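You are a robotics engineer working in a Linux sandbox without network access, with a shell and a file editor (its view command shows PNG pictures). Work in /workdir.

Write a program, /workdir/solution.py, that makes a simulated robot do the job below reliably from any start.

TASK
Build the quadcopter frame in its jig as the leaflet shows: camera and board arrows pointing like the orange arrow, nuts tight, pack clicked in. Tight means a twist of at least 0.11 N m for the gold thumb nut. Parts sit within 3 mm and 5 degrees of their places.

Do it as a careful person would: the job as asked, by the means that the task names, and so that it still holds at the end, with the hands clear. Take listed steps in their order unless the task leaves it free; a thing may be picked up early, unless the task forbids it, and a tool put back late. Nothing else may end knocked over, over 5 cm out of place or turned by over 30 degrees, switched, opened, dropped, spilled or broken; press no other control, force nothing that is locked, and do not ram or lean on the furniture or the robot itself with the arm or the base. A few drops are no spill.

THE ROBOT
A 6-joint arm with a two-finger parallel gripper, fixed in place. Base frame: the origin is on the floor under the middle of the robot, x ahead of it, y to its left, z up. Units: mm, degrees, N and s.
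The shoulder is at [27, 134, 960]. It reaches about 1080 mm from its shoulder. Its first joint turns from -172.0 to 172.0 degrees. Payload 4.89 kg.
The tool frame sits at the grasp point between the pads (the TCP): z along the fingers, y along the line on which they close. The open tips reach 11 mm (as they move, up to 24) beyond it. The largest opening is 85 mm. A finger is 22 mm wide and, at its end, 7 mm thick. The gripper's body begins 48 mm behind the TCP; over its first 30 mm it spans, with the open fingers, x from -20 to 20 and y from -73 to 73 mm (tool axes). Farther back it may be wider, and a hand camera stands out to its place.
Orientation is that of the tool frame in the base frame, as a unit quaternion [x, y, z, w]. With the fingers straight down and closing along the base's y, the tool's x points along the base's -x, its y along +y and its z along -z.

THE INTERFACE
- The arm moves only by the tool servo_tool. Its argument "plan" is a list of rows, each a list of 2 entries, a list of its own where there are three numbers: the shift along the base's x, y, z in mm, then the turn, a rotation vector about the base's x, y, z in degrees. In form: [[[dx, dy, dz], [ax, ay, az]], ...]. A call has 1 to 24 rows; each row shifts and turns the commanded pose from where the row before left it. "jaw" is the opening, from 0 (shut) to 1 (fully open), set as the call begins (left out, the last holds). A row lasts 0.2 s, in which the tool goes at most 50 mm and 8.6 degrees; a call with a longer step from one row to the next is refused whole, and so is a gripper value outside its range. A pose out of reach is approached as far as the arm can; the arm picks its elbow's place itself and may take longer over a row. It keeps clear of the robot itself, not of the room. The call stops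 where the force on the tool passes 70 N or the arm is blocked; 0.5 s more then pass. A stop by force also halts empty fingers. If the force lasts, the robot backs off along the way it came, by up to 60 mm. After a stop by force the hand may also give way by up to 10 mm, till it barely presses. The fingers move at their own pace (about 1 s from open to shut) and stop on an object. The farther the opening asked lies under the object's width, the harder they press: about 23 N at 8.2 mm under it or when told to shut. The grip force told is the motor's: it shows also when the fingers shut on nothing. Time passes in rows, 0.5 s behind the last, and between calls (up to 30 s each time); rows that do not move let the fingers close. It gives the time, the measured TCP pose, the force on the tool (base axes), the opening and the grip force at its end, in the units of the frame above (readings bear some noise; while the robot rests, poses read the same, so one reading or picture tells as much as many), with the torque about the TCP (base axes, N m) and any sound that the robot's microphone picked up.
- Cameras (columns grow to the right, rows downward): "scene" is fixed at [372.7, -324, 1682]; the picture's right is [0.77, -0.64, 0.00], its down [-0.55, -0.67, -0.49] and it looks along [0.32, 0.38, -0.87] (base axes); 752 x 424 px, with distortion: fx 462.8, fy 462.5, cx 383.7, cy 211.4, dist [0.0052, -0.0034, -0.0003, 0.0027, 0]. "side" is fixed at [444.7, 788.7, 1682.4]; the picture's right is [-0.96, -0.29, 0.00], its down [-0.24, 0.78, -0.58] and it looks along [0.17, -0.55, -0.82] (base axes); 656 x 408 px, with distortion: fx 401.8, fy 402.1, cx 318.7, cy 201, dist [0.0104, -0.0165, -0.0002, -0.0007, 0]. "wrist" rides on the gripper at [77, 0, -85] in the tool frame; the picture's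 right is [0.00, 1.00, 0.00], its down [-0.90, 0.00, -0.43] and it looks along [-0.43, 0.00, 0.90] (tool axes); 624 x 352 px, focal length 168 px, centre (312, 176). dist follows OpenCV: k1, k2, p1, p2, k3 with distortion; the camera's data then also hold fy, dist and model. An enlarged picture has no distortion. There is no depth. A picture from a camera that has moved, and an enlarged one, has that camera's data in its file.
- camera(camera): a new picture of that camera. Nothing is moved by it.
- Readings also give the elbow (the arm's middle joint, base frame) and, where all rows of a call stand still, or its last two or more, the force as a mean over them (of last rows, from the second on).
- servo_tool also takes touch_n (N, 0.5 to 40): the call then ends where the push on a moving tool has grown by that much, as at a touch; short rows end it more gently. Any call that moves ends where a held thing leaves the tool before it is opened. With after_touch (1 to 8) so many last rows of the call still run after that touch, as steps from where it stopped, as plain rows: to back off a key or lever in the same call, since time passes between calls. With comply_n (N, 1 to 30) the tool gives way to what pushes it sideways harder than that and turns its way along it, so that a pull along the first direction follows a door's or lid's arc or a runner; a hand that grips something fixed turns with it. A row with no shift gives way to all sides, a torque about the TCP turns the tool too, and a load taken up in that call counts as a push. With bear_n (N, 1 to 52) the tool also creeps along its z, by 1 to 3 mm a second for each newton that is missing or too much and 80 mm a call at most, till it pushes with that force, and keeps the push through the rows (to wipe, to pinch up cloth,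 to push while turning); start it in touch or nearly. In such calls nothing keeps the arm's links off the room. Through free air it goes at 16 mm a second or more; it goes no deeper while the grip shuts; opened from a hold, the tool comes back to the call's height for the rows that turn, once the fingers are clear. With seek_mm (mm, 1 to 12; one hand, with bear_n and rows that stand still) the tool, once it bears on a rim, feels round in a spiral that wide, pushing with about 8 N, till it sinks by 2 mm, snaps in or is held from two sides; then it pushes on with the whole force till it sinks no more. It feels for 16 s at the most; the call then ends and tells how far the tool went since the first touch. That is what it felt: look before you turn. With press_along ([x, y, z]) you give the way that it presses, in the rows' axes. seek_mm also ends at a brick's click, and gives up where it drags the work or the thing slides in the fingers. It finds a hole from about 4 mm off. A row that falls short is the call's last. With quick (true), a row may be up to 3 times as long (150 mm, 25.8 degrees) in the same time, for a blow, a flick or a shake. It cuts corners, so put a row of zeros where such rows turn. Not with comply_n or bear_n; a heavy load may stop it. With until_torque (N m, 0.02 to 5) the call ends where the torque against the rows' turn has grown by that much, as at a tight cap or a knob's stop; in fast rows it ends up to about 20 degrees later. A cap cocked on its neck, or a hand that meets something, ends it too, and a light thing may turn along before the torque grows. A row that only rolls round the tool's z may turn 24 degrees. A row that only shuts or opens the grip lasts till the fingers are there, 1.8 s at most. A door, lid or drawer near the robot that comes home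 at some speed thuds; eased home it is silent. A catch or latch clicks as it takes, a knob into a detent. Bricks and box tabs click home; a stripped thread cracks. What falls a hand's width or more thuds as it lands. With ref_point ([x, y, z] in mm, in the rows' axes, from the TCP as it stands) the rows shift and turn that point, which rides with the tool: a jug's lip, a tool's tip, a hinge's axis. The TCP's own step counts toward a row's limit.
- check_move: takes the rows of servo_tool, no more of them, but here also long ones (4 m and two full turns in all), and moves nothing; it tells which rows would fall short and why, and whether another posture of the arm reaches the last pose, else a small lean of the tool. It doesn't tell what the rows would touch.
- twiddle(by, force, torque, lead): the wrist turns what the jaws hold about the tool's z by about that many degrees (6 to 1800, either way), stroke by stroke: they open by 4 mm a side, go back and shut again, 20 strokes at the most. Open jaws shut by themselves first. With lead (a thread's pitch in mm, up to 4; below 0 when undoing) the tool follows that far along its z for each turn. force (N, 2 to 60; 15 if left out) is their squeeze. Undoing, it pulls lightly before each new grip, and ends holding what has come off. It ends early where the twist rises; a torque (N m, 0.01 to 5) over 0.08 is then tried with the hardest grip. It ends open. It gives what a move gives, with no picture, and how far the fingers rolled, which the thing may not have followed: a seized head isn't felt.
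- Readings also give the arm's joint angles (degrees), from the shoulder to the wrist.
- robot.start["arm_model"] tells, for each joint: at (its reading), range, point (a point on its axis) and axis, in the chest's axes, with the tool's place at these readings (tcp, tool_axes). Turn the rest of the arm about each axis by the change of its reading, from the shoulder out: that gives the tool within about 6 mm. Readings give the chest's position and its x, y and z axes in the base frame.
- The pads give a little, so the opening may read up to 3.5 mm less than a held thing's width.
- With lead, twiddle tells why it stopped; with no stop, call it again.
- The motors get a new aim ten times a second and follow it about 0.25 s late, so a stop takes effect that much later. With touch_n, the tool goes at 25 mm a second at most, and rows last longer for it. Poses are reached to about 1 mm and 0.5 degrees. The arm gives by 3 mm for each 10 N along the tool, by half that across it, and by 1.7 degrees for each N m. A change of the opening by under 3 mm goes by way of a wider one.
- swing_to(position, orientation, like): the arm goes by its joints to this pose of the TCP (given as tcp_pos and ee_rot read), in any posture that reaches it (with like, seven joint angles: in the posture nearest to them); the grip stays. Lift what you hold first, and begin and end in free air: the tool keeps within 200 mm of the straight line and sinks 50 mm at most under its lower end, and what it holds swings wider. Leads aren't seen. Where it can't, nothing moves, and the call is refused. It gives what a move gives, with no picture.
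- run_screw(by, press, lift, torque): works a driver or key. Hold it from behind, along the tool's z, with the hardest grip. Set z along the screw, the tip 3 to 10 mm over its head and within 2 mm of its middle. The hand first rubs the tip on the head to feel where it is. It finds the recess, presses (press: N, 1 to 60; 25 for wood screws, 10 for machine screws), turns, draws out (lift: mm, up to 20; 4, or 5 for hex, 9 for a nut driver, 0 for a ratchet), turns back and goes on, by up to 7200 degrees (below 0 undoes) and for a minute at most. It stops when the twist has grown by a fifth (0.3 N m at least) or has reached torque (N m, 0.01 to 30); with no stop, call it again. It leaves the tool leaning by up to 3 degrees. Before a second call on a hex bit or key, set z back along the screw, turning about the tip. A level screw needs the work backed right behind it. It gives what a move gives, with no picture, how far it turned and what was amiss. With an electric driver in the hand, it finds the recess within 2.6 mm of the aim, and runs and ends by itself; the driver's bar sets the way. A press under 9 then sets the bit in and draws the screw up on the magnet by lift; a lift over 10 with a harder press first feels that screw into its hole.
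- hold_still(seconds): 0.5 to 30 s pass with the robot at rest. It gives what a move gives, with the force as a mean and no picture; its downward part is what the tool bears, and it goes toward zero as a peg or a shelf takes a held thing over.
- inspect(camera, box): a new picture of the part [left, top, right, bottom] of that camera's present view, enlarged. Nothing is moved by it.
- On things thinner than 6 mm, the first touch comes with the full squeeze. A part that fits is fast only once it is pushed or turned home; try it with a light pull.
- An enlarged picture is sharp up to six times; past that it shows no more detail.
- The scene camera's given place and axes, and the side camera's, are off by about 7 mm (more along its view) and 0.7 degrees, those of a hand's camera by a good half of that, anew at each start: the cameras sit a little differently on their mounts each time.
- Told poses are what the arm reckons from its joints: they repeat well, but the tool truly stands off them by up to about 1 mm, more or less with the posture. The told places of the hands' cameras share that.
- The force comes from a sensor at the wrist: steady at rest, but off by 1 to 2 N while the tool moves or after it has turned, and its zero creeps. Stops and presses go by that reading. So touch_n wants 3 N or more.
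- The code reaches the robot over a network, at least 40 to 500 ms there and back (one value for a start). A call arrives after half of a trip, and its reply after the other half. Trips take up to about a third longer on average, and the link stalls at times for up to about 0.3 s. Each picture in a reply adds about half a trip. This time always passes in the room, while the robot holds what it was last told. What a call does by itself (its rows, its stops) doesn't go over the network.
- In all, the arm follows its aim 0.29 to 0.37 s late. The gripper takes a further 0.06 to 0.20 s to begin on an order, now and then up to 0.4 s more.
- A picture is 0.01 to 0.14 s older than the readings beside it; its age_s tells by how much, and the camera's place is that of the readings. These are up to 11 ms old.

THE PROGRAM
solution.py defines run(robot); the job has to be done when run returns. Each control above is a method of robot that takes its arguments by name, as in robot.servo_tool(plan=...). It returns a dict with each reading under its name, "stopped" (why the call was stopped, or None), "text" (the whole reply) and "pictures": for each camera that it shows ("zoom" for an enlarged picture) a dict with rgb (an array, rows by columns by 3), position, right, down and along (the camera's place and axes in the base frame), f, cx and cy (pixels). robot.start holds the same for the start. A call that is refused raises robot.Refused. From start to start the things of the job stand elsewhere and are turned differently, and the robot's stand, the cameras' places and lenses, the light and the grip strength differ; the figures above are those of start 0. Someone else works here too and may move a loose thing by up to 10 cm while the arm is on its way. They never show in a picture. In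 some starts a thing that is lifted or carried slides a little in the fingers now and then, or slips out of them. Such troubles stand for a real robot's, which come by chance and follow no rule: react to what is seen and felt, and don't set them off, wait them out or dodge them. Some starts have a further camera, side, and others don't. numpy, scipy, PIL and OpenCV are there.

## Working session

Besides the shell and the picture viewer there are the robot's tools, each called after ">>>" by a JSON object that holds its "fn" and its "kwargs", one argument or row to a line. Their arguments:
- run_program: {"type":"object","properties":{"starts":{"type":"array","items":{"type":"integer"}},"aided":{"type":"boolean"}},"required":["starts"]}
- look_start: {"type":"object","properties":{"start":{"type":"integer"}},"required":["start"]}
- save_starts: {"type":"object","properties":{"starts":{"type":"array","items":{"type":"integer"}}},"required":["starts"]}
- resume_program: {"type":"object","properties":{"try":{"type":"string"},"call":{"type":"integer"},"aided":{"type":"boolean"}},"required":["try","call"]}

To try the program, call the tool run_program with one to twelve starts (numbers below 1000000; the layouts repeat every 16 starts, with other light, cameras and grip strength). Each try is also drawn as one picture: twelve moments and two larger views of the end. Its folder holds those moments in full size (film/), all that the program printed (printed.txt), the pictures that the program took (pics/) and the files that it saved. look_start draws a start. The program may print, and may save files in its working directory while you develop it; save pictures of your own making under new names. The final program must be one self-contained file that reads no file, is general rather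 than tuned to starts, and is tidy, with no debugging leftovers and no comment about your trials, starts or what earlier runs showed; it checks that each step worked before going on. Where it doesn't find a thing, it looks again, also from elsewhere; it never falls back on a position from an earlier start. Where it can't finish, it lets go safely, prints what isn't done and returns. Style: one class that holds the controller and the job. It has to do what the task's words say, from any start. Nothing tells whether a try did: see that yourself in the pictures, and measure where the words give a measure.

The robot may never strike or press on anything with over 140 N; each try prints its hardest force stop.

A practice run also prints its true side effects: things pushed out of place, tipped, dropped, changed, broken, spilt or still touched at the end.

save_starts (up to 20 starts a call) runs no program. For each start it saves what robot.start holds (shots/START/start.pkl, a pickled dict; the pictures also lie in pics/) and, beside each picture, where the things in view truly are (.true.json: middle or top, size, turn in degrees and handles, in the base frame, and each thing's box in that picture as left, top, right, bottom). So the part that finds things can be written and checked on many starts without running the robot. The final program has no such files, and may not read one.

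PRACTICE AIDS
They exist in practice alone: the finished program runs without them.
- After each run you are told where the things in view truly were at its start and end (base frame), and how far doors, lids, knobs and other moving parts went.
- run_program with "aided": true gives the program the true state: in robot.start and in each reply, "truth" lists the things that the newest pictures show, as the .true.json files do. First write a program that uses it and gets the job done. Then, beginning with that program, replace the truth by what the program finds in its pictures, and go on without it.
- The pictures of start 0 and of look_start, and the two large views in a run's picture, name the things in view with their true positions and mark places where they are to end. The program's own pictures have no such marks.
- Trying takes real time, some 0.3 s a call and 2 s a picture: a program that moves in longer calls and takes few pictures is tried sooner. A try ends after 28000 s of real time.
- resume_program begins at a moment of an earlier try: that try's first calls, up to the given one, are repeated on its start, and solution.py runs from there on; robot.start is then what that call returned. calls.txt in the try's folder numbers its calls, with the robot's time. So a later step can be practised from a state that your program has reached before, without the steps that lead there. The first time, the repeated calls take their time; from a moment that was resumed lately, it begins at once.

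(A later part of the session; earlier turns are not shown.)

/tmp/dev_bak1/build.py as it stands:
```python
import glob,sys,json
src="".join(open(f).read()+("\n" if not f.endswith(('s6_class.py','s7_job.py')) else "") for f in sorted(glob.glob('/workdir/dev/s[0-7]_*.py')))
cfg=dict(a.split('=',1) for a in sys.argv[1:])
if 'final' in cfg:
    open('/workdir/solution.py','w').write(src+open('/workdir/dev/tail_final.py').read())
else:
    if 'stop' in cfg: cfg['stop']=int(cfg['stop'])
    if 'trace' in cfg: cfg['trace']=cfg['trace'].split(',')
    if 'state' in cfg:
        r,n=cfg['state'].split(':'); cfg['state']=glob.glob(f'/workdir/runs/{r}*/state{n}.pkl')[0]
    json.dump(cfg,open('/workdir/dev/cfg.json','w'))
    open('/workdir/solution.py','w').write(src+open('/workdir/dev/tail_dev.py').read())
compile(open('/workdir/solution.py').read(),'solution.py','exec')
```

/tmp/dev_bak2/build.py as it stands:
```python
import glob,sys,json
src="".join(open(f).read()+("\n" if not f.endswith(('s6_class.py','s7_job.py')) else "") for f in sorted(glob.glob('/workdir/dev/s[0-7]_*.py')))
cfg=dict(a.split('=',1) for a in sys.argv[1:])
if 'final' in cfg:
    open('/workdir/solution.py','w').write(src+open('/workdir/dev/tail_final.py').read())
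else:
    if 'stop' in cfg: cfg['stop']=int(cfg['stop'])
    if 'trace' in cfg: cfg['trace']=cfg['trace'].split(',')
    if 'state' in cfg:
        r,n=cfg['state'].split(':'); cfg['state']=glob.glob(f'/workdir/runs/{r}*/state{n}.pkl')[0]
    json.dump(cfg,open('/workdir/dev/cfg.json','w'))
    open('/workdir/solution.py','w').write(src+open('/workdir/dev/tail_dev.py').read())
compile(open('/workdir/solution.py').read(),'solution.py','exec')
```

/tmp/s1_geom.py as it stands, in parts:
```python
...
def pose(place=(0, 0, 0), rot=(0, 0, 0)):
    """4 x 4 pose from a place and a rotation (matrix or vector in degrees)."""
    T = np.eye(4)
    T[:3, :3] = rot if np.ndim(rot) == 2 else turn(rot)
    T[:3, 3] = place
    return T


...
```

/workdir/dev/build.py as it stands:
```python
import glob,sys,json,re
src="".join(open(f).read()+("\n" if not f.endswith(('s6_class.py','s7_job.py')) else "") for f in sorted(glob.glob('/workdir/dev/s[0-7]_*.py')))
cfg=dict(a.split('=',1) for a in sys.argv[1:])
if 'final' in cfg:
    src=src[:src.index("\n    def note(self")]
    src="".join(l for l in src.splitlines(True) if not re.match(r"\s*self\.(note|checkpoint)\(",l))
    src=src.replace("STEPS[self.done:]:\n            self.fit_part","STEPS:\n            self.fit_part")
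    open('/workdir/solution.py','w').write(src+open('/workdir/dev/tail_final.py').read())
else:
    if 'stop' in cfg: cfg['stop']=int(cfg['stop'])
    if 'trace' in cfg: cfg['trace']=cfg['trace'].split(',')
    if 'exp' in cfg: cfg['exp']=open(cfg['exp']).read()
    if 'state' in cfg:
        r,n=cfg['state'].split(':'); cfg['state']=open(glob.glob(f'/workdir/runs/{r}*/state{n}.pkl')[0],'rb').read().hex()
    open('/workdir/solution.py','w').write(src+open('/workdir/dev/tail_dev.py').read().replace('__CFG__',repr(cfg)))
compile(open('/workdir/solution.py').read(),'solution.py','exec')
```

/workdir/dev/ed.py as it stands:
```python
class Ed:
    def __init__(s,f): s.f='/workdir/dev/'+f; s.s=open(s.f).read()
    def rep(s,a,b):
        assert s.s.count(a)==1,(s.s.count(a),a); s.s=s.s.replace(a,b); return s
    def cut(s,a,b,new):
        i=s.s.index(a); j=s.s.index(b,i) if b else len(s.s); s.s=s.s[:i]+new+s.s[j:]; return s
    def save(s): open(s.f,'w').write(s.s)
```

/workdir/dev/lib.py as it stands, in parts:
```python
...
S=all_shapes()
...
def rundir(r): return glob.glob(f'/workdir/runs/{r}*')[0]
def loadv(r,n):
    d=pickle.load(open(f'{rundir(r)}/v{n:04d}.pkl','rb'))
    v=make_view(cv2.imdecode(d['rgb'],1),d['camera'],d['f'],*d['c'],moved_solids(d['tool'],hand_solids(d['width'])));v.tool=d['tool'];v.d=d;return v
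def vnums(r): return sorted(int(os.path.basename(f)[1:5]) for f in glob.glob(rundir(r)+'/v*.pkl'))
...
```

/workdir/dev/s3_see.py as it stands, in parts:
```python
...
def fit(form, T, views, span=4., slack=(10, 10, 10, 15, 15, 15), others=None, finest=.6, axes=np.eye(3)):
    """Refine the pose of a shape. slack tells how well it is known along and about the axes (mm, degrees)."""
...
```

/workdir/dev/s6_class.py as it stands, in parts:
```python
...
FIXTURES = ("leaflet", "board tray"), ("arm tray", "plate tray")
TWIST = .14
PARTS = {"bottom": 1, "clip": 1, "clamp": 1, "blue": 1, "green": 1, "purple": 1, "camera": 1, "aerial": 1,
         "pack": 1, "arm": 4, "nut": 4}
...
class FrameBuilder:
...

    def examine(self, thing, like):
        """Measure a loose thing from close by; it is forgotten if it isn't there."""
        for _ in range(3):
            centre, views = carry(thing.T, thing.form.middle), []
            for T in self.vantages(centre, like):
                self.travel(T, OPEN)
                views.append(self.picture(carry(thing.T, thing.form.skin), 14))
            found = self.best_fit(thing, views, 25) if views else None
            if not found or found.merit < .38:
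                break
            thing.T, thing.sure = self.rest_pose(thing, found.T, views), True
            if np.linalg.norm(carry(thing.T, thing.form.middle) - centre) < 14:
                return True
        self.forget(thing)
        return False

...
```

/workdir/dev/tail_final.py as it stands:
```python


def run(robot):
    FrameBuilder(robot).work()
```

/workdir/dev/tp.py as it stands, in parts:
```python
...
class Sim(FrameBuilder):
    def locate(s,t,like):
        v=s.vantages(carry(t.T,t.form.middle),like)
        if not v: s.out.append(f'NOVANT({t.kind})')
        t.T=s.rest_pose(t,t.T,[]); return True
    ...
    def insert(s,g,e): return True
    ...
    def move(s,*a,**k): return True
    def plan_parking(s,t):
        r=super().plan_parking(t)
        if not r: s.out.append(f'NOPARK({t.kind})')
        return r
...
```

```bash
cd /workdir/dev; sed -i 's/^    def locate(s,t,like):/    def get_bearings(s): pass\n    def take_stock(s,*a): pass\n    def circle_jig(s): return []\n    def locate(s,t,like):/' tp.py; python tp.py "[3,11]"
cat > t16.py <<'EOF'
exec(open('/workdir/dev/lib.py').read())
import re
for r in ['019_start101','019_start108','019_start112','019_start115','017_start2','017_start6','017_start14','018_start107','018_start111','018_start104']:
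    for l in open(rundir(r)+'/log.txt'):
        m=re.match(r'\s*(\d+)\s+\S+\s+best_fit <(bottom|clip).*-> <fit (\S+) m\S+ seen\d+ \[\[(.*?)\] \[(.*?)\]\]',l)
        if m:
            n=int(m[1]);N=[k for k in vnums(r) if k<=n][-2:];V=[loadv(r,k) for k in N]
            T=pose([float(x) for x in m[4].split()],[float(x) for x in m[5].split()])
            o='clip' if m[2]=='bottom' else 'bottom'
            a=fit(S[m[2]],T,V,2.5,S[o].slack);b=fit(S[o],T,V,2.5,S[o].slack)
            print(r,n,m[2],m[3],'own %.2f twin %.2f'%(a.score,b.score))
EOF
python t16.py
```

```text
019_start101 71 clip 0.65 own 0.65 twin 0.43
019_start101 75 bottom 0.67 own 0.67 twin 0.37
019_start101 96 clip 0.67 own 0.67 twin 0.46
019_start101 111 bottom 0.68 own 0.68 twin 0.37
019_start101 172 bottom 0.73 own 0.73 twin 0.41
019_start101 431 clip 0.76 own 0.76 twin 0.52
019_start108 75 clip 0.65 own 0.65 twin 0.43
019_start108 109 bottom 0.59 own 0.59 twin 0.29
019_start108 363 clip 0.61 own 0.61 twin 0.44
019_start112 105 bottom 0.68 own 0.68 twin 0.33
019_start112 361 clip 0.70 own 0.70 twin 0.45
019_start115 83 bottom 0.70 own 0.70 twin 0.37
019_start115 168 bottom 0.71 own 0.71 twin 0.36
017_start2 71 clip 0.62 own 0.63 twin 0.44
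017_start2 75 bottom 0.69 own 0.71 twin 0.41
017_start2 137 bottom 0.70 own 0.71 twin 0.40
017_start6 83 clip 0.59 own 0.59 twin 0.43
017_start6 107 bottom 0.77 own 0.77 twin 0.40
017_start6 116 bottom 0.72 own 0.73 twin 0.38
017_start6 128 bottom 0.72 own 0.72 twin 0.40
017_start6 132 bottom 0.71 own 0.72 twin 0.39
017_start6 136 bottom 0.71 own 0.71 twin 0.39
017_start6 140 bottom 0.68 own 0.68 twin 0.38
017_start6 144 bottom 0.72 own 0.72 twin 0.41
017_start6 148 bottom 0.72 own 0.73 twin 0.40
017_start14 79 bottom 0.71 own 0.72 twin 0.41
017_start14 385 clip 0.65 own 0.68 twin 0.46
018_start107 59 clip 0.64 own 0.64 twin 0.39
018_start104 51 clip 0.60 own 0.60 twin 0.45Traceback (most recent call last):
  File "/workdir/dev/tp.py", line 38, in <module>
    try: b.build()
         ~~~~~~~^^
  File "/workdir/dev/s6_class.py", line 734, in build
  File "/workdir/dev/s6_class.py", line 709, in fit_part
  File "/workdir/dev/s6_class.py", line 566, in park
  File "/workdir/dev/tp.py", line 27, in plan_parking
    r=super().plan_parking(t)
  File "/workdir/dev/s6_class.py", line 480, in plan_parking
    return self.plan_parking(thing, STEEPEST) if steepest < STEEPEST else None
           ~~~~~~~~~~~~~~~~~^^^^^^^^^^^^^^^^^
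TypeError: Sim.plan_parking() takes 2 positional arguments but 3 were given
```

```bash
cd /workdir/dev; cat > /tmp/e.py <<'EOF'
import sys; sys.path.insert(0,'/workdir/dev')
from ed import Ed
e=Ed('s6_class.py')
e.rep('''TWIST = .14
''','''TWINS = {"bottom": "clip", "clip": "bottom"}
TWIST = .14
''')
e.rep('''    def examine(self, thing, like):
''','''    def mixed_up(self, thing, found, views):
        """The two frame plates share their outline. Tells whether one was taken for the other, and puts that right."""
        if thing.kind not in TWINS or self.done:
            return False
        if fit(self.forms[TWINS[thing.kind]], found.T, views, 2.5).score < max(found.score, .5):
            return False
        thing.T = found.T
        for plate in [t for t in self.things if t.kind in TWINS]:
            plate.kind = TWINS[plate.kind]
            plate.form, plate.sure = self.forms[plate.kind], False
        return True

    def examine(self, thing, like):
''')
e.rep('''            if not found or found.merit < .38:
''','''            if found and self.mixed_up(thing, found, views):
                return False
            if not found or found.merit < .38:
''')
e.save()
EOF
python /tmp/e.py; sed -i 's/def plan_parking(s,t):/def plan_parking(s,t,*a):/; s/r=super().plan_parking(t)/r=super().plan_parking(t,*a)/' tp.py; python tp.py "[3,11]"; python build.py tight=0 stop=1; grep -n "^CFG" ../solution.py
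```

```text
3 [arm/p15] [nut] [cam] [nut/p30/l8/d-0.8] bot arm arm [arm/p60/l32/d3.8] arm [arm/p15/l15] arm cla blu gre pur [aer/p45.0/l52] aer/l35 cam cli/l29 nut nut [nut/p15/l15/d2.1] nut nut/l24 pac 9s
11 bot arm/l9 arm arm/l9 [arm/p15/l10] arm cla blu gre/p12/l12 pur aer/p30/l10 cam cli nut nut nut [nut/p15/l15/d2.1] nut [pac/p45/l45] pac 6s
1634:CFG = {'tight': '0', 'stop': 1}
```

>>> {"fn": "run_program", "kwargs": {
  "starts": [219]
}}

```text
start 219: the program ran to its end; ended at 232 s after 141 calls; force stops 0; side effects: none; picture: runs/020_start219/film.png
truly, at the start (base frame, mm): studded bottom plate middle [656.0, 178.0, 769.0], turned -4.0 degrees; motor arm middle [909.0, 406.0, 766.0], turned 106.0 degrees; motor arm middle [814.0, 377.0, 774.0], turned -45.0 degrees; motor arm middle [759.0, 254.0, 770.0], turned -176.0 degrees; motor arm middle [919.0, 200.0, 765.0], turned 125.0 degrees; red clamp plate middle [915.0, -206.0, 759.0], turned -90.0 degrees; blue speed controller middle [915.0, -299.0, 759.0], turned 0.0 degrees; green flight controller middle [915.0, -382.0, 759.0], turned 90.0 degrees; purple video board middle [835.0, -382.0, 759.0], turned -90.0 degrees; orange camera mount middle [855.0, -270.0, 762.0], turned 174.0 degrees; blue aerial mount middle [840.0, -467.0, 750.0], turned 137.0 degrees; clip plate middle [790.0, 23.0, 765.0], turned -55.0 degrees; gold thumb nut middle [749.0, -367.0, 751.0], turned -33.0 degrees; gold thumb nut middle [993.0, 34.0, 745.0], turned 49.0 degrees; gold thumb nut middle [792.0, -133.0, 745.0], turned 78.0 degrees; gold thumb nut middle [656.0, -261.0, 745.0], turned -112.0 degrees
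truly, at the end (base frame, mm): studded bottom plate middle [845.0, 0.0, 779.0], turned -90.0 degrees; motor arm middle [909.0, 406.0, 766.0], turned 106.0 degrees; motor arm middle [814.0, 377.0, 774.0], turned -45.0 degrees; motor arm middle [759.0, 254.0, 770.0], turned -176.0 degrees; motor arm middle [919.0, 200.0, 765.0], turned 125.0 degrees; red clamp plate middle [915.0, -206.0, 759.0], turned -90.0 degrees; blue speed controller middle [915.0, -299.0, 759.0], turned 0.0 degrees; green flight controller middle [915.0, -382.0, 759.0], turned 90.0 degrees; purple video board middle [835.0, -382.0, 759.0], turned -90.0 degrees; orange camera mount middle [855.0, -270.0, 762.0], turned 174.0 degrees; blue aerial mount middle [840.0, -467.0, 750.0], turned 137.0 degrees; clip plate middle [663.0, 382.0, 747.0], turned -90.0 degrees; gold thumb nut middle [749.0, -367.0, 751.0], turned -33.0 degrees; gold thumb nut middle [993.0, 34.0, 745.0], turned 49.0 degrees; gold thumb nut middle [792.0, -133.0, 745.0], turned 78.0 degrees; gold thumb nut middle [656.0, -261.0, 745.0], turned -112.0 degrees
Stopped, as dev stop. Not fitted: arm, arm, arm, arm, clamp, blue, green, purple, aerial, camera, clip, nut, nut, nut, nut, pack
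done 1 calls 141 time 231.5 cpu 23.387293436
```

```bash
cd /workdir; cut -c1-260 runs/020_start219/log.txt | grep -v best_fit | tail -40; cp -r dev /tmp/dev_bak3
```

```text
  88  145.9     see_held -> <..> [[13.33 -0.12 34.13] [-127.1 -127.4    0.3]]
  88  145.9   pick <bottom [656.7 177.4 768.4] yaw 176 tilt 0> <plan w33.5 at[  0. -15.  43.] pitch0 d9.0 gap7 c1.3> -> True
  90  150.5     see_held -> <..> [[13.25 -0.08 34.22] [127.1 127.4  -0.3]]
  90  150.5     line up [[-1.94 -0.82 -0.15] [-0.3 -0.1  0.2]]
  92  152.4     see_held -> <..> [[13.29 -0.09 34.19] [127.2 127.4  -0.4]]
  92  152.4     line up [[0.17 0.57 0.2 ] [ 0.4 -0.1  0.2]]
  94  154.3     see_held -> <..> [[13.24 -0.09 34.2 ] [127.1 127.4  -0.3]]
  94  154.3     line up [[-0.13  0.25  0.4 ] [ 0.   0.2 -0.3]]
  95  156.5     * servo_tool {'touch_n': 5.0} z791.40 F [-0.3 -0.4  0.5] M [ 0.13 -0.09 -0.01] w 33.60 | stopped in row 7: TOUCH
  95  156.5     inserted 1.35
  95  156.5   insert [[845.09  -0.31 755.85] [ 0.   0.  90.1]] 5.50 -> True
 101  166.7   * servo_tool {} z866.30 F [-4.1  1.1 -2.9] M [-0.12 -0.54 -0.04] w 39.20 | mean force: [-3.88, 1.0, -2.89]
 110  181.5   frame <fit 0.47 m0.00 seen4962 [[844.83  -0.51 758.43] [ 0.3  0.4 89.5]]> [[-0.2   0.27  2.58] [ 0.4  0.  -0.6]]
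 110  181.5   loose_ones bottom -> (<bottom [845.1  -0.3 778.3] yaw 90 tilt 0>)
 114  185.6   examine <bottom [845.1  -0.3 778.3] yaw 90 tilt 0> [[845.11  -0.3  776.96] [-127.2 -127.3    0.1]] -> True <bottom [846.9  -0.4 780.1] yaw 90 tilt 6>
 120  195.6     see_held -> <..> [[ 2.36 -0.19 15.76] [179.6  -0.6  -0.1]]
 120  195.6   pick <bottom [846.9  -0.4 780.1] yaw 90 tilt 6> <plan w56 at[ 0.  0. 21.] pitch0 d5.0 gap7 c0.6> -> True
 122  197.9     see_held -> <..> [[ 2.35 -0.16 15.8 ] [179.6  -0.7  -0.2]]
 122  197.9     line up [[-1.79 -0.05 -0.32] [ 0.4 -0.1  0. ]]
 124  199.8     see_held -> <..> [[ 2.43 -0.19 15.76] [179.7  -0.7  -0.2]]
 124  199.8     line up [[ 0.31 -0.23 -0.21] [-0.1 -0.1 -0. ]]
 125  202.1     * servo_tool {'touch_n': 5.0} z771.80 F [-0.3  0.4 -0.2] M [-0.09 -0.04  0.01] w 56.00 | stopped in row 7: TOUCH
 125  202.1     inserted 0.19
 125  202.1   insert [[845.09  -0.31 755.85] [ 0.   0.  90.1]] 5.50 -> True
 131  214.9   * servo_tool {} z866.90 F [-7.   1.5 -5.4] M [-0.16 -0.9  -0.08] w 62.00 | mean force: [-6.87, 1.67, -5.37]
 133  217.6   * servo_tool {} z907.20 F [-5.2  1.5 -5.5] M [ 0.19 -0.6  -0.4 ] w 62.00 | mean force: [-5.33, 1.9, -5.38]
 140  229.7   frame <fit 0.59 m0.00 seen5017 [[845.51  -0.6  755.98] [ 0.2  0.2 90.1]]> [[-0.3  -0.42  0.14] [ 0.2 -0.  -0. ]]
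 140  229.7 fit_part bottom [[0. 0. 0.] [0. 0. 0.]] 5.50 -> None
 140  229.7 CHECKPOINT 140 done 1 cpu 23
 140  229.7 Traceback (most recent call last):
  File "solution.py", line 1614, in work
    self.build()
    ~~~~~~~~~~^^
  File "solution.py", line 1609, in build
    self.checkpoint()
    ~~~~~~~~~~~~~~~^^
  File "solution.py", line 1717, in checkpoint
    raise RuntimeError("dev stop")
RuntimeError: dev stop
```

```bash
cd /workdir/dev; python build.py tight=0; grep -n "^CFG" ../solution.py
```

```text
1634:CFG = {'tight': '0'}
```

>>> {"fn": "run_program", "kwargs": {
  "starts": [211,212,214,215,217,219,223,14]
}}

```text
start 211: the program ran to its end; ended at 2179 s after 766 calls; force stops 0; side effects: none; picture: runs/021_start211/film.png
truly, at the start (base frame, mm): studded bottom plate middle [592.0, 217.0, 781.0], turned -105.0 degrees; motor arm middle [871.0, 588.0, 759.0], turned -157.0 degrees; motor arm middle [755.0, 249.0, 751.0], turned -176.0 degrees; motor arm middle [774.0, 517.0, 765.0], turned -2.0 degrees; motor arm middle [786.0, 101.0, 769.0], turned -118.0 degrees; red clamp plate middle [865.0, -102.0, 759.0], turned -90.0 degrees; blue speed controller middle [865.0, -195.0, 759.0], turned 0.0 degrees; green flight controller middle [865.0, -278.0, 759.0], turned 90.0 degrees; purple video board middle [785.0, -278.0, 759.0], turned -90.0 degrees; orange camera mount middle [903.0, 85.0, 756.0], turned -162.0 degrees; blue aerial mount middle [1044.0, -311.0, 749.0], turned -124.0 degrees; clip plate middle [633.0, -24.0, 760.0], turned 90.0 degrees; gold thumb nut middle [764.0, 200.0, 751.0], turned -82.0 degrees; gold thumb nut middle [965.0, -232.0, 745.0], turned -131.0 degrees; gold thumb nut middle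 [819.0, 5.0, 751.0], turned -109.0 degrees; gold thumb nut middle [729.0, -384.0, 745.0], turned 94.0 degrees
truly, at the end (base frame, mm): studded bottom plate middle [795.0, 100.0, 779.0], turned -90.0 degrees; motor arm middle [747.0, 148.0, 778.0], turned 135.0 degrees; motor arm middle [747.0, 52.0, 778.0], turned -136.0 degrees; motor arm middle [842.0, 51.0, 778.0], turned -46.0 degrees; motor arm middle [843.0, 148.0, 778.0], turned 44.0 degrees; red clamp plate middle [795.0, 100.0, 765.0], turned -90.0 degrees; blue speed controller middle [795.0, 100.0, 771.0], turned -90.0 degrees; green flight controller middle [795.0, 100.0, 779.0], turned -90.0 degrees; purple video board middle [795.0, 100.0, 787.0], turned -90.0 degrees; orange camera mount middle [795.0, 24.0, 775.0], turned -90.0 degrees; blue aerial mount middle [795.0, 198.0, 784.0], turned -90.0 degrees; clip plate middle [795.0, 100.0, 799.0], turned 90.0 degrees; gold thumb nut middle [816.0, 30.0, 800.0], turned -57.0 degrees; gold thumb nut middle [774.0, 30.0, 800.0], turned 59.0 degrees; gold thumb nut middle [816.0, 170.0, 800.0], turned 141.0 degrees; gold thumb nut middle [774.0, 170.0, 800.0], turned 113.0 degrees
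The frame is built.
done 17 calls 766 time 2178.5 cpu 160.729325796

start 212: the program ran to its end; ended at 1874 s after 572 calls; force stops 0; side effects: none; picture: runs/021_start212/film.png
truly, at the start (base frame, mm): studded bottom plate middle [664.0, 260.0, 781.0], turned -92.0 degrees; motor arm middle [907.0, 604.0, 759.0], turned 171.0 degrees; motor arm middle [860.0, 436.0, 769.0], turned -171.0 degrees; motor arm middle [876.0, 115.0, 771.0], turned -36.0 degrees; motor arm middle [747.0, 352.0, 764.0], turned -87.0 degrees; red clamp plate middle [915.0, -102.0, 759.0], turned -90.0 degrees; blue speed controller middle [915.0, -195.0, 759.0], turned 0.0 degrees; green flight controller middle [915.0, -278.0, 759.0], turned 90.0 degrees; purple video board middle [835.0, -278.0, 759.0], turned -90.0 degrees; orange camera mount middle [660.0, -228.0, 756.0], turned 155.0 degrees; blue aerial mount middle [650.0, -405.0, 749.0], turned 81.0 degrees; clip plate middle [698.0, 53.0, 760.0], turned -10.0 degrees; gold thumb nut middle [869.0, -341.0, 747.0], turned 6.0 degrees; gold thumb nut middle [652.0, -116.0, 745.0], turned -73.0 degrees; gold thumb nut middle [688.0, -132.0, 745.0], turned -10.0 degrees; gold thumb nut middle [792.0, 116.0, 751.0], turned -114.0 degrees
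truly, at the end (base frame, mm): studded bottom plate middle [845.0, 99.0, 779.0], turned -90.0 degrees; motor arm middle [796.0, 147.0, 778.0], turned 136.0 degrees; motor arm middle [797.0, 51.0, 778.0], turned -134.0 degrees; motor arm middle [892.0, 52.0, 778.0], turned -46.0 degrees; motor arm middle [893.0, 148.0, 778.0], turned 45.0 degrees; red clamp plate middle [845.0, 100.0, 765.0], turned -90.0 degrees; blue speed controller middle [845.0, 100.0, 771.0], turned -90.0 degrees; green flight controller middle [845.0, 100.0, 779.0], turned -90.0 degrees; purple video board middle [845.0, 100.0, 787.0], turned -90.0 degrees; orange camera mount middle [845.0, 23.0, 775.0], turned -90.0 degrees; blue aerial mount middle [845.0, 198.0, 784.0], turned -90.0 degrees; clip plate middle [845.0, 100.0, 799.0], turned -90.0 degrees; gold thumb nut middle [824.0, 29.0, 800.0], turned -10.0 degrees; gold thumb nut middle [866.0, 169.0, 800.0], turned -73.0 degrees; gold thumb nut middle [866.0, 30.0, 800.0], turned 6.0 degrees; gold thumb nut middle [824.0, 169.0, 800.0], turned 3.0 degrees
The frame is built.
done 17 calls 572 time 1873.8 cpu 56.478419423

start 214: the program ran to its end; ended at 1674 s after 633 calls; force stops 0; side effects: none; picture: runs/021_start214/film.png
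truly, at the start (base frame, mm): studded bottom plate middle [760.0, 206.0, 769.0], turned -6.0 degrees; motor arm middle [714.0, 707.0, 759.0], turned 36.0 degrees; motor arm middle [601.0, 409.0, 765.0], turned 115.0 degrees; motor arm middle [835.0, 580.0, 765.0], turned 152.0 degrees; motor arm middle [585.0, 526.0, 763.0], turned 29.0 degrees; red clamp plate middle [815.0, -2.0, 759.0], turned -90.0 degrees; blue speed controller middle [815.0, -95.0, 759.0], turned 0.0 degrees; green flight controller middle [815.0, -178.0, 759.0], turned 90.0 degrees; purple video board middle [735.0, -178.0, 759.0], turned -90.0 degrees; orange camera mount middle [542.0, -142.0, 756.0], turned -23.0 degrees; blue aerial mount middle [682.0, -25.0, 755.0], turned -86.0 degrees; clip plate middle [568.0, 67.0, 762.0], turned 83.0 degrees; gold thumb nut middle [826.0, 318.0, 747.0], turned 2.0 degrees; gold thumb nut middle [592.0, -192.0, 745.0], turned 165.0 degrees; gold thumb nut middle [994.0, -109.0, 745.0], turned -152.0 degrees; gold thumb nut middle [899.0, -174.0, 745.0], turned -1.0 degrees
truly, at the end (base frame, mm): studded bottom plate middle [745.0, 200.0, 779.0], turned -90.0 degrees; motor arm middle [697.0, 248.0, 778.0], turned 136.0 degrees; motor arm middle [793.0, 248.0, 778.0], turned 45.0 degrees; motor arm middle [697.0, 153.0, 778.0], turned -136.0 degrees; motor arm middle [793.0, 152.0, 778.0], turned -45.0 degrees; red clamp plate middle [745.0, 200.0, 765.0], turned -90.0 degrees; blue speed controller middle [745.0, 200.0, 771.0], turned -90.0 degrees; green flight controller middle [745.0, 200.0, 779.0], turned -90.0 degrees; purple video board middle [745.0, 200.0, 787.0], turned -90.0 degrees; orange camera mount middle [746.0, 123.0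, 775.0], turned -90.0 degrees; blue aerial mount middle [746.0, 298.0, 784.0], turned -90.0 degrees; clip plate middle [745.0, 200.0, 799.0], turned 90.0 degrees; gold thumb nut middle [724.0, 130.0, 800.0], turned -152.0 degrees; gold thumb nut middle [766.0, 130.0, 800.0], turned -174.0 degrees; gold thumb nut middle [766.0, 270.0, 800.0], turned 95.0 degrees; gold thumb nut middle [724.0, 270.0, 800.0], turned 23.0 degrees
The frame is built.
done 17 calls 633 time 1674.1 cpu 101.218289121

start 215: the program ran to its end; ended at 1648 s after 501 calls; force stops 0; side effects: none; picture: runs/021_start215/film.png
truly, at the start (base frame, mm): studded bottom plate middle [602.0, 186.0, 778.0], turned -166.0 degrees; motor arm middle [749.0, 440.0, 765.0], turned -91.0 degrees; motor arm middle [598.0, 466.0, 762.0], turned -64.0 degrees; motor arm middle [878.0, 218.0, 751.0], turned -82.0 degrees; motor arm middle [812.0, 74.0, 765.0], turned 73.0 degrees; red clamp plate middle [815.0, -102.0, 759.0], turned -90.0 degrees; blue speed controller middle [815.0, -195.0, 759.0], turned 0.0 degrees; green flight controller middle [815.0, -278.0, 759.0], turned 90.0 degrees; purple video board middle [735.0, -278.0, 759.0], turned -90.0 degrees; orange camera mount middle [710.0, -405.0, 756.0], turned -109.0 degrees; blue aerial mount middle [664.0, 47.0, 762.0], turned 79.0 degrees; clip plate middle [547.0, -215.0, 747.0], turned 67.0 degrees; gold thumb nut middle [796.0, -43.0, 748.0], turned 162.0 degrees; gold thumb nut middle [868.0, -26.0, 745.0], turned 107.0 degrees; gold thumb nut middle [679.0, 135.0, 751.0], turned -111.0 degrees; gold thumb nut middle [870.0, 60.0, 745.0], turned -151.0 degrees
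truly, at the end (base frame, mm): studded bottom plate middle [745.0, 100.0, 779.0], turned 90.0 degrees; motor arm middle [793.0, 148.0, 778.0], turned 46.0 degrees; motor arm middle [697.0, 148.0, 778.0], turned 135.0 degrees; motor arm middle [697.0, 52.0, 778.0], turned -135.0 degrees; motor arm middle [793.0, 52.0, 778.0], turned -45.0 degrees; red clamp plate middle [745.0, 100.0, 765.0], turned -90.0 degrees; blue speed controller middle [745.0, 100.0, 771.0], turned -90.0 degrees; green flight controller middle [745.0, 100.0, 779.0], turned -90.0 degrees; purple video board middle [745.0, 100.0, 787.0], turned -90.0 degrees; orange camera mount middle [745.0, 23.0, 775.0], turned -90.0 degrees; blue aerial mount middle [746.0, 198.0, 784.0], turned -91.0 degrees; clip plate middle [745.0, 100.0, 799.0], turned 90.0 degrees; gold thumb nut middle [724.0, 30.0, 800.0], turned 137.0 degrees; gold thumb nut middle [766.0, 170.0, 800.0], turned 95.0 degrees; gold thumb nut middle [766.0, 30.0, 800.0], turned 120.0 degrees; gold thumb nut middle [724.0, 170.0, 800.0], turned -178.0 degrees
The frame is built.
done 17 calls 501 time 1648.1 cpu 59.973830498

start 217: the program ran to its end; ended at 1841 s after 582 calls; force stops 0; side effects: none; picture: runs/021_start217/film.png
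truly, at the start (base frame, mm): studded bottom plate middle [628.0, 77.0, 777.0], turned -46.0 degrees; motor arm middle [780.0, 539.0, 766.0], turned -142.0 degrees; motor arm middle [605.0, 374.0, 762.0], turned -75.0 degrees; motor arm middle [772.0, 430.0, 778.0], turned 13.0 degrees; motor arm middle [791.0, 127.0, 765.0], turned -10.0 degrees; red clamp plate middle [815.0, -102.0, 759.0], turned -90.0 degrees; blue speed controller middle [815.0, -195.0, 759.0], turned 0.0 degrees; green flight controller middle [815.0, -278.0, 759.0], turned 90.0 degrees; purple video board middle [735.0, -278.0, 759.0], turned -90.0 degrees; orange camera mount middle [711.0, 221.0, 756.0], turned -76.0 degrees; blue aerial mount middle [776.0, 12.0, 753.0], turned -120.0 degrees; clip plate middle [510.0, -179.0, 750.0], turned -80.0 degrees; gold thumb nut middle [873.0, -315.0, 747.0], turned 99.0 degrees; gold thumb nut middle [754.0, -117.0, 751.0], turned 73.0 degrees; gold thumb nut middle [554.0, -195.0, 745.0], turned 102.0 degrees; gold thumb nut middle [637.0, -1.0, 748.0], turned -10.0 degrees
truly, at the end (base frame, mm): studded bottom plate middle [745.0, 100.0, 779.0], turned 90.0 degrees; motor arm middle [697.0, 51.0, 778.0], turned -135.0 degrees; motor arm middle [697.0, 147.0, 778.0], turned 136.0 degrees; motor arm middle [794.0, 53.0, 778.0], turned -44.0 degrees; motor arm middle [793.0, 148.0, 778.0], turned 46.0 degrees; red clamp plate middle [745.0, 100.0, 765.0], turned -90.0 degrees; blue speed controller middle [745.0, 100.0, 771.0], turned -90.0 degrees; green flight controller middle [745.0, 100.0, 779.0], turned -90.0 degrees; purple video board middle [745.0, 100.0, 787.0], turned -90.0 degrees; orange camera mount middle [745.0, 23.0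, 775.0], turned -90.0 degrees; blue aerial mount middle [745.0, 198.0, 784.0], turned -90.0 degrees; clip plate middle [745.0, 100.0, 799.0], turned -90.0 degrees; gold thumb nut middle [724.0, 30.0, 800.0], turned 125.0 degrees; gold thumb nut middle [724.0, 170.0, 800.0], turned 89.0 degrees; gold thumb nut middle [766.0, 30.0, 800.0], turned 102.0 degrees; gold thumb nut middle [766.0, 170.0, 800.0], turned -47.0 degrees
The frame is built.
done 17 calls 582 time 1840.3 cpu 68.405562325

start 219: the program ran to its end; ended at 1536 s after 525 calls; force stops 0; side effects: none; picture: runs/021_start219/film.png
truly, at the start (base frame, mm): studded bottom plate middle [656.0, 178.0, 769.0], turned -4.0 degrees; motor arm middle [909.0, 406.0, 766.0], turned 106.0 degrees; motor arm middle [814.0, 377.0, 774.0], turned -45.0 degrees; motor arm middle [759.0, 254.0, 770.0], turned -176.0 degrees; motor arm middle [919.0, 200.0, 765.0], turned 125.0 degrees; red clamp plate middle [915.0, -206.0, 759.0], turned -90.0 degrees; blue speed controller middle [915.0, -299.0, 759.0], turned 0.0 degrees; green flight controller middle [915.0, -382.0, 759.0], turned 90.0 degrees; purple video board middle [835.0, -382.0, 759.0], turned -90.0 degrees; orange camera mount middle [855.0, -270.0, 762.0], turned 174.0 degrees; blue aerial mount middle [840.0, -467.0, 750.0], turned 137.0 degrees; clip plate middle [790.0, 23.0, 765.0], turned -55.0 degrees; gold thumb nut middle [749.0, -367.0, 751.0], turned -33.0 degrees; gold thumb nut middle [993.0, 34.0, 745.0], turned 49.0 degrees; gold thumb nut middle [792.0, -133.0, 745.0], turned 78.0 degrees; gold thumb nut middle [656.0, -261.0, 745.0], turned -112.0 degrees
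truly, at the end (base frame, mm): studded bottom plate middle [845.0, 0.0, 779.0], turned -90.0 degrees; motor arm middle [796.0, -47.0, 778.0], turned -136.0 degrees; motor arm middle [894.0, -47.0, 778.0], turned -43.0 degrees; motor arm middle [796.0, 47.0, 778.0], turned 138.0 degrees; motor arm middle [895.0, 46.0, 778.0], turned 42.0 degrees; red clamp plate middle [845.0, 0.0, 765.0], turned -90.0 degrees; blue speed controller middle [845.0, 0.0, 771.0], turned -90.0 degrees; green flight controller middle [845.0, 0.0, 779.0], turned -90.0 degrees; purple video board middle [845.0, 0.0, 787.0], turned -90.0 degrees; orange camera mount middle [845.0, -76.0, 775.0], turned -90.0 degrees; blue aerial mount middle [846.0, 98.0, 784.0], turned -91.0 degrees; clip plate middle [845.0, 0.0, 799.0], turned 90.0 degrees; gold thumb nut middle [866.0, -70.0, 800.0], turned -11.0 degrees; gold thumb nut middle [824.0, -70.0, 800.0], turned 59.0 degrees; gold thumb nut middle [824.0, 70.0, 800.0], turned 84.0 degrees; gold thumb nut middle [866.0, 70.0, 800.0], turned -104.0 degrees
The frame is built.
done 17 calls 525 time 1535.9 cpu 52.106637657

start 223: the program ran to its end; ended at 1780 s after 624 calls; force stops 0; side effects: none; picture: runs/021_start223/film.png
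truly, at the start (base frame, mm): studded bottom plate middle [643.0, 123.0, 781.0], turned -89.0 degrees; motor arm middle [933.0, 436.0, 768.0], turned -35.0 degrees; motor arm middle [728.0, 381.0, 759.0], turned -90.0 degrees; motor arm middle [841.0, 251.0, 770.0], turned 122.0 degrees; motor arm middle [737.0, 176.0, 764.0], turned 92.0 degrees; red clamp plate middle [915.0, -152.0, 759.0], turned -90.0 degrees; blue speed controller middle [915.0, -245.0, 759.0], turned 0.0 degrees; green flight controller middle [915.0, -328.0, 759.0], turned 90.0 degrees; purple video board middle [835.0, -328.0, 759.0], turned -90.0 degrees; orange camera mount middle [798.0, 144.0, 761.0], turned 180.0 degrees; blue aerial mount middle [787.0, -187.0, 755.0], turned -123.0 degrees; clip plate middle [706.0, -50.0, 763.0], turned -179.0 degrees; gold thumb nut middle [941.0, 94.0, 751.0], turned 44.0 degrees; gold thumb nut middle [971.0, -228.0, 747.0], turned 90.0 degrees; gold thumb nut middle [1019.0, -314.0, 745.0], turned 93.0 degrees; gold thumb nut middle [741.0, -378.0, 751.0], turned 0.0 degrees
truly, at the end (base frame, mm): studded bottom plate middle [845.0, 50.0, 779.0], turned -90.0 degrees; motor arm middle [893.0, 98.0, 778.0], turned 45.0 degrees; motor arm middle [797.0, 1.0, 778.0], turned -135.0 degrees; motor arm middle [797.0, 97.0, 778.0], turned 137.0 degrees; motor arm middle [893.0, 2.0, 778.0], turned -45.0 degrees; red clamp plate middle [845.0, 50.0, 765.0], turned -90.0 degrees; blue speed controller middle [845.0, 50.0, 771.0], turned -90.0 degrees; green flight controller middle [845.0, 50.0, 779.0], turned -90.0 degrees; purple video board middle [845.0, 50.0, 787.0], turned -90.0 degrees; orange camera mount middle [846.0, -27.0, 775.0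], turned -90.0 degrees; blue aerial mount middle [846.0, 148.0, 784.0], turned -90.0 degrees; clip plate middle [845.0, 50.0, 799.0], turned -90.0 degrees; gold thumb nut middle [824.0, 120.0, 800.0], turned -8.0 degrees; gold thumb nut middle [971.0, -228.0, 747.0], turned 90.0 degrees; gold thumb nut middle [866.0, 120.0, 800.0], turned 10.0 degrees; gold thumb nut middle [866.0, -20.0, 800.0], turned 13.0 degrees
Stopped, as the nut could not be fitted. Not fitted: nut, pack
done 15 calls 624 time 1779.7 cpu 106.292175665

start 14: the program ran to its end; ended at 1384 s after 465 calls; force stops 0; side effects: none; picture: runs/021_start14/film.png
truly, at the start (base frame, mm): studded bottom plate middle [632.0, -56.0, 777.0], turned -160.0 degrees; motor arm middle [687.0, 243.0, 765.0], turned -134.0 degrees; motor arm middle [559.0, 250.0, 759.0], turned -108.0 degrees; motor arm middle [823.0, 459.0, 759.0], turned -131.0 degrees; motor arm middle [765.0, 122.0, 762.0], turned 4.0 degrees; red clamp plate middle [815.0, -252.0, 759.0], turned -90.0 degrees; blue speed controller middle [815.0, -345.0, 759.0], turned 0.0 degrees; green flight controller middle [815.0, -428.0, 759.0], turned 90.0 degrees; purple video board middle [735.0, -428.0, 759.0], turned -90.0 degrees; orange camera mount middle [871.0, 20.0, 756.0], turned 178.0 degrees; blue aerial mount middle [998.0, -276.0, 749.0], turned -152.0 degrees; clip plate middle [561.0, -237.0, 757.0], turned -92.0 degrees; gold thumb nut middle [584.0, -502.0, 745.0], turned 92.0 degrees; gold thumb nut middle [878.0, -98.0, 745.0], turned -68.0 degrees; gold thumb nut middle [551.0, -397.0, 745.0], turned 30.0 degrees; gold thumb nut middle [859.0, -330.0, 751.0], turned 47.0 degrees
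truly, at the end (base frame, mm): studded bottom plate middle [745.0, -50.0, 779.0], turned -90.0 degrees; motor arm middle [793.0, -2.0, 778.0], turned 45.0 degrees; motor arm middle [793.0, -98.0, 778.0], turned -46.0 degrees; motor arm middle [698.0, -98.0, 778.0], turned -134.0 degrees; motor arm middle [697.0, -3.0, 778.0], turned 136.0 degrees; red clamp plate middle [745.0, -50.0, 765.0], turned -90.0 degrees; blue speed controller middle [745.0, -50.0, 771.0], turned -90.0 degrees; green flight controller middle [745.0, -50.0, 779.0], turned -90.0 degrees; purple video board middle [745.0, -50.0, 787.0], turned -90.0 degrees; orange camera mount middle [746.0, -127.0, 775.0], turned -90.0 degrees; blue aerial mount middle [746.0, 47.0, 784.0], turned -90.0 degrees; clip plate middle [745.0, -50.0, 799.0], turned -90.0 degrees; gold thumb nut middle [724.0, -120.0, 800.0], turned 109.0 degrees; gold thumb nut middle [724.0, 20.0, 800.0], turned -81.0 degrees; gold thumb nut middle [766.0, 20.0, 800.0], turned 59.0 degrees; gold thumb nut middle [766.0, -120.0, 800.0], turned 34.0 degrees
The frame is built.
done 17 calls 465 time 1384.2 cpu 46.082099151
```

```bash
cd /workdir; grep -n "fit_part" runs/021_start223/log.txt | tail -3; awk '/fit_part nut/{c++} c>=3' runs/021_start223/log.txt | cut -c1-250 | head -70
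```

```text
439: 563 1661.1 fit_part nut [[-70.  21.  39.] [0. 0. 0.]] 7 -> None
545:    self.fit_part(kind, seat, entry)
549:  File "solution.py", line 1598, in fit_part
 563 1661.1 fit_part nut [[-70.  21.  39.] [0. 0. 0.]] 7 -> None
 563 1661.1 CHECKPOINT 563 done 15 cpu 90
 563 1661.1   loose_ones nut -> (<nut [ 970.3 -227.5  747.3] yaw 0 tilt 90>)
 567 1668.4     best_fit <nut [ 970.3 -227.5  747.3] yaw 0 tilt 90> (<..>,<..>) 25 -> <fit 0.64 m0.64 seen271 [[ 976.09 -227.79  747.15] [ 67.6 -70.7 -67.1]]>
 567 1668.4     vote -9.79 -0.01
 567 1668.4   examine <nut [ 970.3 -227.5  747.3] yaw 0 tilt 90> [[866.76 120.33 853.83] [ -18.8 -178.4   -0.2]] -> True <nut [ 970.6 -227.8  747.1] yaw -180 tilt 90>
 567 1668.4       plan_parking <nut [ 970.6 -227.8  747.1] yaw -180 tilt 90> 60 -> None
 567 1668.4     plan_parking <nut [ 970.6 -227.8  747.1] yaw -180 tilt 90> -> None
 567 1668.4   park <nut [ 970.6 -227.8  747.1] yaw -180 tilt 90> -> None
 567 1668.4   loose_ones nut -> (<nut [ 970.6 -227.8  747.1] yaw -180 tilt 90>)
 571 1675.9     best_fit <nut [ 970.6 -227.8  747.1] yaw -180 tilt 90> (<..>,<..>) 25 -> <fit 0.62 m0.62 seen271 [[ 964.93 -227.57  747.24] [67.8 69.6 68.5]]>
 571 1675.9     vote 9.08 0.01
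 571 1675.9   examine <nut [ 970.6 -227.8  747.1] yaw -180 tilt 90> [[ 954.68 -223.53  807.07] [  0.  165.4  -5.3]] -> True <nut [ 970.4 -227.6  747.3] yaw -180 tilt 89>
 571 1675.9       plan_parking <nut [ 970.4 -227.6  747.3] yaw -180 tilt 89> 60 -> None
 571 1675.9     plan_parking <nut [ 970.4 -227.6  747.3] yaw -180 tilt 89> -> None
 571 1675.9   park <nut [ 970.4 -227.6  747.3] yaw -180 tilt 89> -> None
 571 1675.9   loose_ones nut -> (<nut [ 970.4 -227.6  747.3] yaw -180 tilt 89>)
 575 1683.5     best_fit <nut [ 970.4 -227.6  747.3] yaw -180 tilt 89> (<..>,<..>) 25 -> <fit 0.64 m0.64 seen271 [[ 975.88 -227.61  747.23] [ 68.1 -70.7 -67.3]]>
 575 1683.5     vote -10.78 -0.01
 575 1683.5   examine <nut [ 970.4 -227.6  747.3] yaw -180 tilt 89> [[ 955.06 -223.79  806.94] [  0.  165.4  -5.3]] -> True <nut [ 970.4 -227.6  747.2] yaw -180 tilt 89>
 575 1683.5       plan_parking <nut [ 970.4 -227.6  747.2] yaw -180 tilt 89> 60 -> None
 575 1683.5     plan_parking <nut [ 970.4 -227.6  747.2] yaw -180 tilt 89> -> None
 575 1683.5   park <nut [ 970.4 -227.6  747.2] yaw -180 tilt 89> -> None
 575 1683.5   loose_ones nut -> (<nut [ 970.4 -227.6  747.2] yaw -180 tilt 89>)
 579 1691.0     best_fit <nut [ 970.4 -227.6  747.2] yaw -180 tilt 89> (<..>,<..>) 25 -> <fit 0.63 m0.63 seen271 [[ 965.02 -227.68  747.19] [68.3 69.4 68.9]]>
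 579 1691.0     vote 9.73 0.01
 579 1691.0   examine <nut [ 970.4 -227.6  747.2] yaw -180 tilt 89> [[ 954.89 -223.61  807.15] [  0.  165.4  -5.3]] -> True <nut [ 970.5 -227.7  747.2] yaw -180 tilt 90>
 579 1691.0       plan_parking <nut [ 970.5 -227.7  747.2] yaw -180 tilt 90> 60 -> None
 579 1691.0     plan_parking <nut [ 970.5 -227.7  747.2] yaw -180 tilt 90> -> None
 579 1691.0   park <nut [ 970.5 -227.7  747.2] yaw -180 tilt 90> -> None
 579 1691.0   loose_ones nut -> (<nut [ 970.5 -227.7  747.2] yaw -180 tilt 90>)
 583 1698.6     best_fit <nut [ 970.5 -227.7  747.2] yaw -180 tilt 90> (<..>,<..>) 25 -> <fit 0.64 m0.64 seen271 [[ 975.67 -227.42  747.64] [ 69.  -70.1 -68. ]]>
 583 1698.6     vote -9.91 -0.01
 583 1698.6   examine <nut [ 970.5 -227.7  747.2] yaw -180 tilt 90> [[ 954.84 -223.72  807.04] [ -0.  165.4  -5.3]] -> True <nut [ 970.2 -227.4  747.6] yaw -180 tilt 89>
 583 1698.6       plan_parking <nut [ 970.2 -227.4  747.6] yaw -180 tilt 89> 60 -> None
 583 1698.6     plan_parking <nut [ 970.2 -227.4  747.6] yaw -180 tilt 89> -> None
 583 1698.6   park <nut [ 970.2 -227.4  747.6] yaw -180 tilt 89> -> None
 583 1698.6   loose_ones nut -> (<nut [ 970.2 -227.4  747.6] yaw -180 tilt 89>)
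 587 1706.2     best_fit <nut [ 970.2 -227.4  747.6] yaw -180 tilt 89> (<..>,<..>) 25 -> <fit 0.63 m0.63 seen271 [[ 964.87 -227.61  747.21] [68.6 69.2 69.1]]>
 587 1706.2     vote 9.73 0.01
 587 1706.2   examine <nut [ 970.2 -227.4  747.6] yaw -180 tilt 89> [[ 954.99 -223.7   807.15] [ -0.  165.4  -5.3]] -> True <nut [ 970.4 -227.6  747.3] yaw -180 tilt 90>
 587 1706.2       plan_parking <nut [ 970.4 -227.6  747.3] yaw -180 tilt 90> 60 -> None
 587 1706.2     plan_parking <nut [ 970.4 -227.6  747.3] yaw -180 tilt 90> -> None
 587 1706.2   park <nut [ 970.4 -227.6  747.3] yaw -180 tilt 90> -> None
 587 1706.2   loose_ones nut -> (<nut [ 970.4 -227.6  747.3] yaw -180 tilt 90>)
 591 1713.7     best_fit <nut [ 970.4 -227.6  747.3] yaw -180 tilt 90> (<..>,<..>) 25 -> <fit 0.60 m0.60 seen271 [[ 975.56 -227.53  748.01] [ 68.6 -70.3 -67.3]]>
 591 1713.7     vote -8.64 -0.01
 591 1713.7   examine <nut [ 970.4 -227.6  747.3] yaw -180 tilt 90> [[ 954.44 -223.54  807.49] [ -0.  165.4  -5.3]] -> True <nut [ 970.1 -227.6  748. ] yaw -180 tilt 89>
 591 1713.7       plan_parking <nut [ 970.1 -227.6  748. ] yaw -180 tilt 89> 60 -> None
 591 1713.7     plan_parking <nut [ 970.1 -227.6  748. ] yaw -180 tilt 89> -> None
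 591 1713.7   park <nut [ 970.1 -227.6  748. ] yaw -180 tilt 89> -> None
 591 1713.7   loose_ones nut -> (<nut [ 970.1 -227.6  748. ] yaw -180 tilt 89>)
 595 1721.3     best_fit <nut [ 970.1 -227.6  748. ] yaw -180 tilt 89> (<..>,<..>) 25 -> <fit 0.62 m0.62 seen271 [[ 964.88 -227.78  747.33] [67.  70.  67.8]]>
 595 1721.3     vote 9.68 0.01
 595 1721.3   examine <nut [ 970.1 -227.6  748. ] yaw -180 tilt 89> [[ 954.85 -223.73  807.16] [ -0.  165.4  -5.3]] -> True <nut [ 970.4 -227.8  747.4] yaw -180 tilt 89>
 595 1721.3       plan_parking <nut [ 970.4 -227.8  747.4] yaw -180 tilt 89> 60 -> None
 595 1721.3     plan_parking <nut [ 970.4 -227.8  747.4] yaw -180 tilt 89> -> None
 595 1721.3   park <nut [ 970.4 -227.8  747.4] yaw -180 tilt 89> -> None
 595 1721.3   loose_ones nut -> (<nut [ 970.4 -227.8  747.4] yaw -180 tilt 89>)
 599 1728.8     best_fit <nut [ 970.4 -227.8  747.4] yaw -180 tilt 89> (<..>,<..>) 25 -> <fit 0.62 m0.62 seen271 [[ 964.88 -227.77  747.16] [68.1 69.4 68.9]]>
 599 1728.8     vote 9.13 0.01
 599 1728.8   examine <nut [ 970.4 -227.8  747.4] yaw -180 tilt 89> [[ 954.54 -223.67  807.77] [ -0.  165.4  -5.3]] -> True <nut [ 970.4 -227.8  747.2] yaw -180 tilt 89>
 599 1728.8       plan_parking <nut [ 970.4 -227.8  747.2] yaw -180 tilt 89> 60 -> None
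 599 1728.8     plan_parking <nut [ 970.4 -227.8  747.2] yaw -180 tilt 89> -> None
 599 1728.8   park <nut [ 970.4 -227.8  747.2] yaw -180 tilt 89> -> None
 599 1728.8   loose_ones nut -> (<nut [ 970.4 -227.8  747.2] yaw -180 tilt 89>)
 603 1736.5     best_fit <nut [ 970.4 -227.8  747.2] yaw -180 tilt 89> (<..>,<..>) 25 -> <fit 0.61 m0.61 seen269 [[ 975.72 -227.49  747.76] [ 69.8 -69.9 -68.6]]>
 603 1736.5     vote -7.74 -0.01
 603 1736.5   examine <nut [ 970.4 -227.8  747.2] yaw -180 tilt 89> [[ 954.75 -223.94  807.26] [  0.  165.4  -5.3]] -> True <nut [ 970.2 -227.5  747.7] yaw -180 tilt 89>
 603 1736.5       plan_parking <nut [ 970.2 -227.5  747.7] yaw -180 tilt 89> 60 -> None
```

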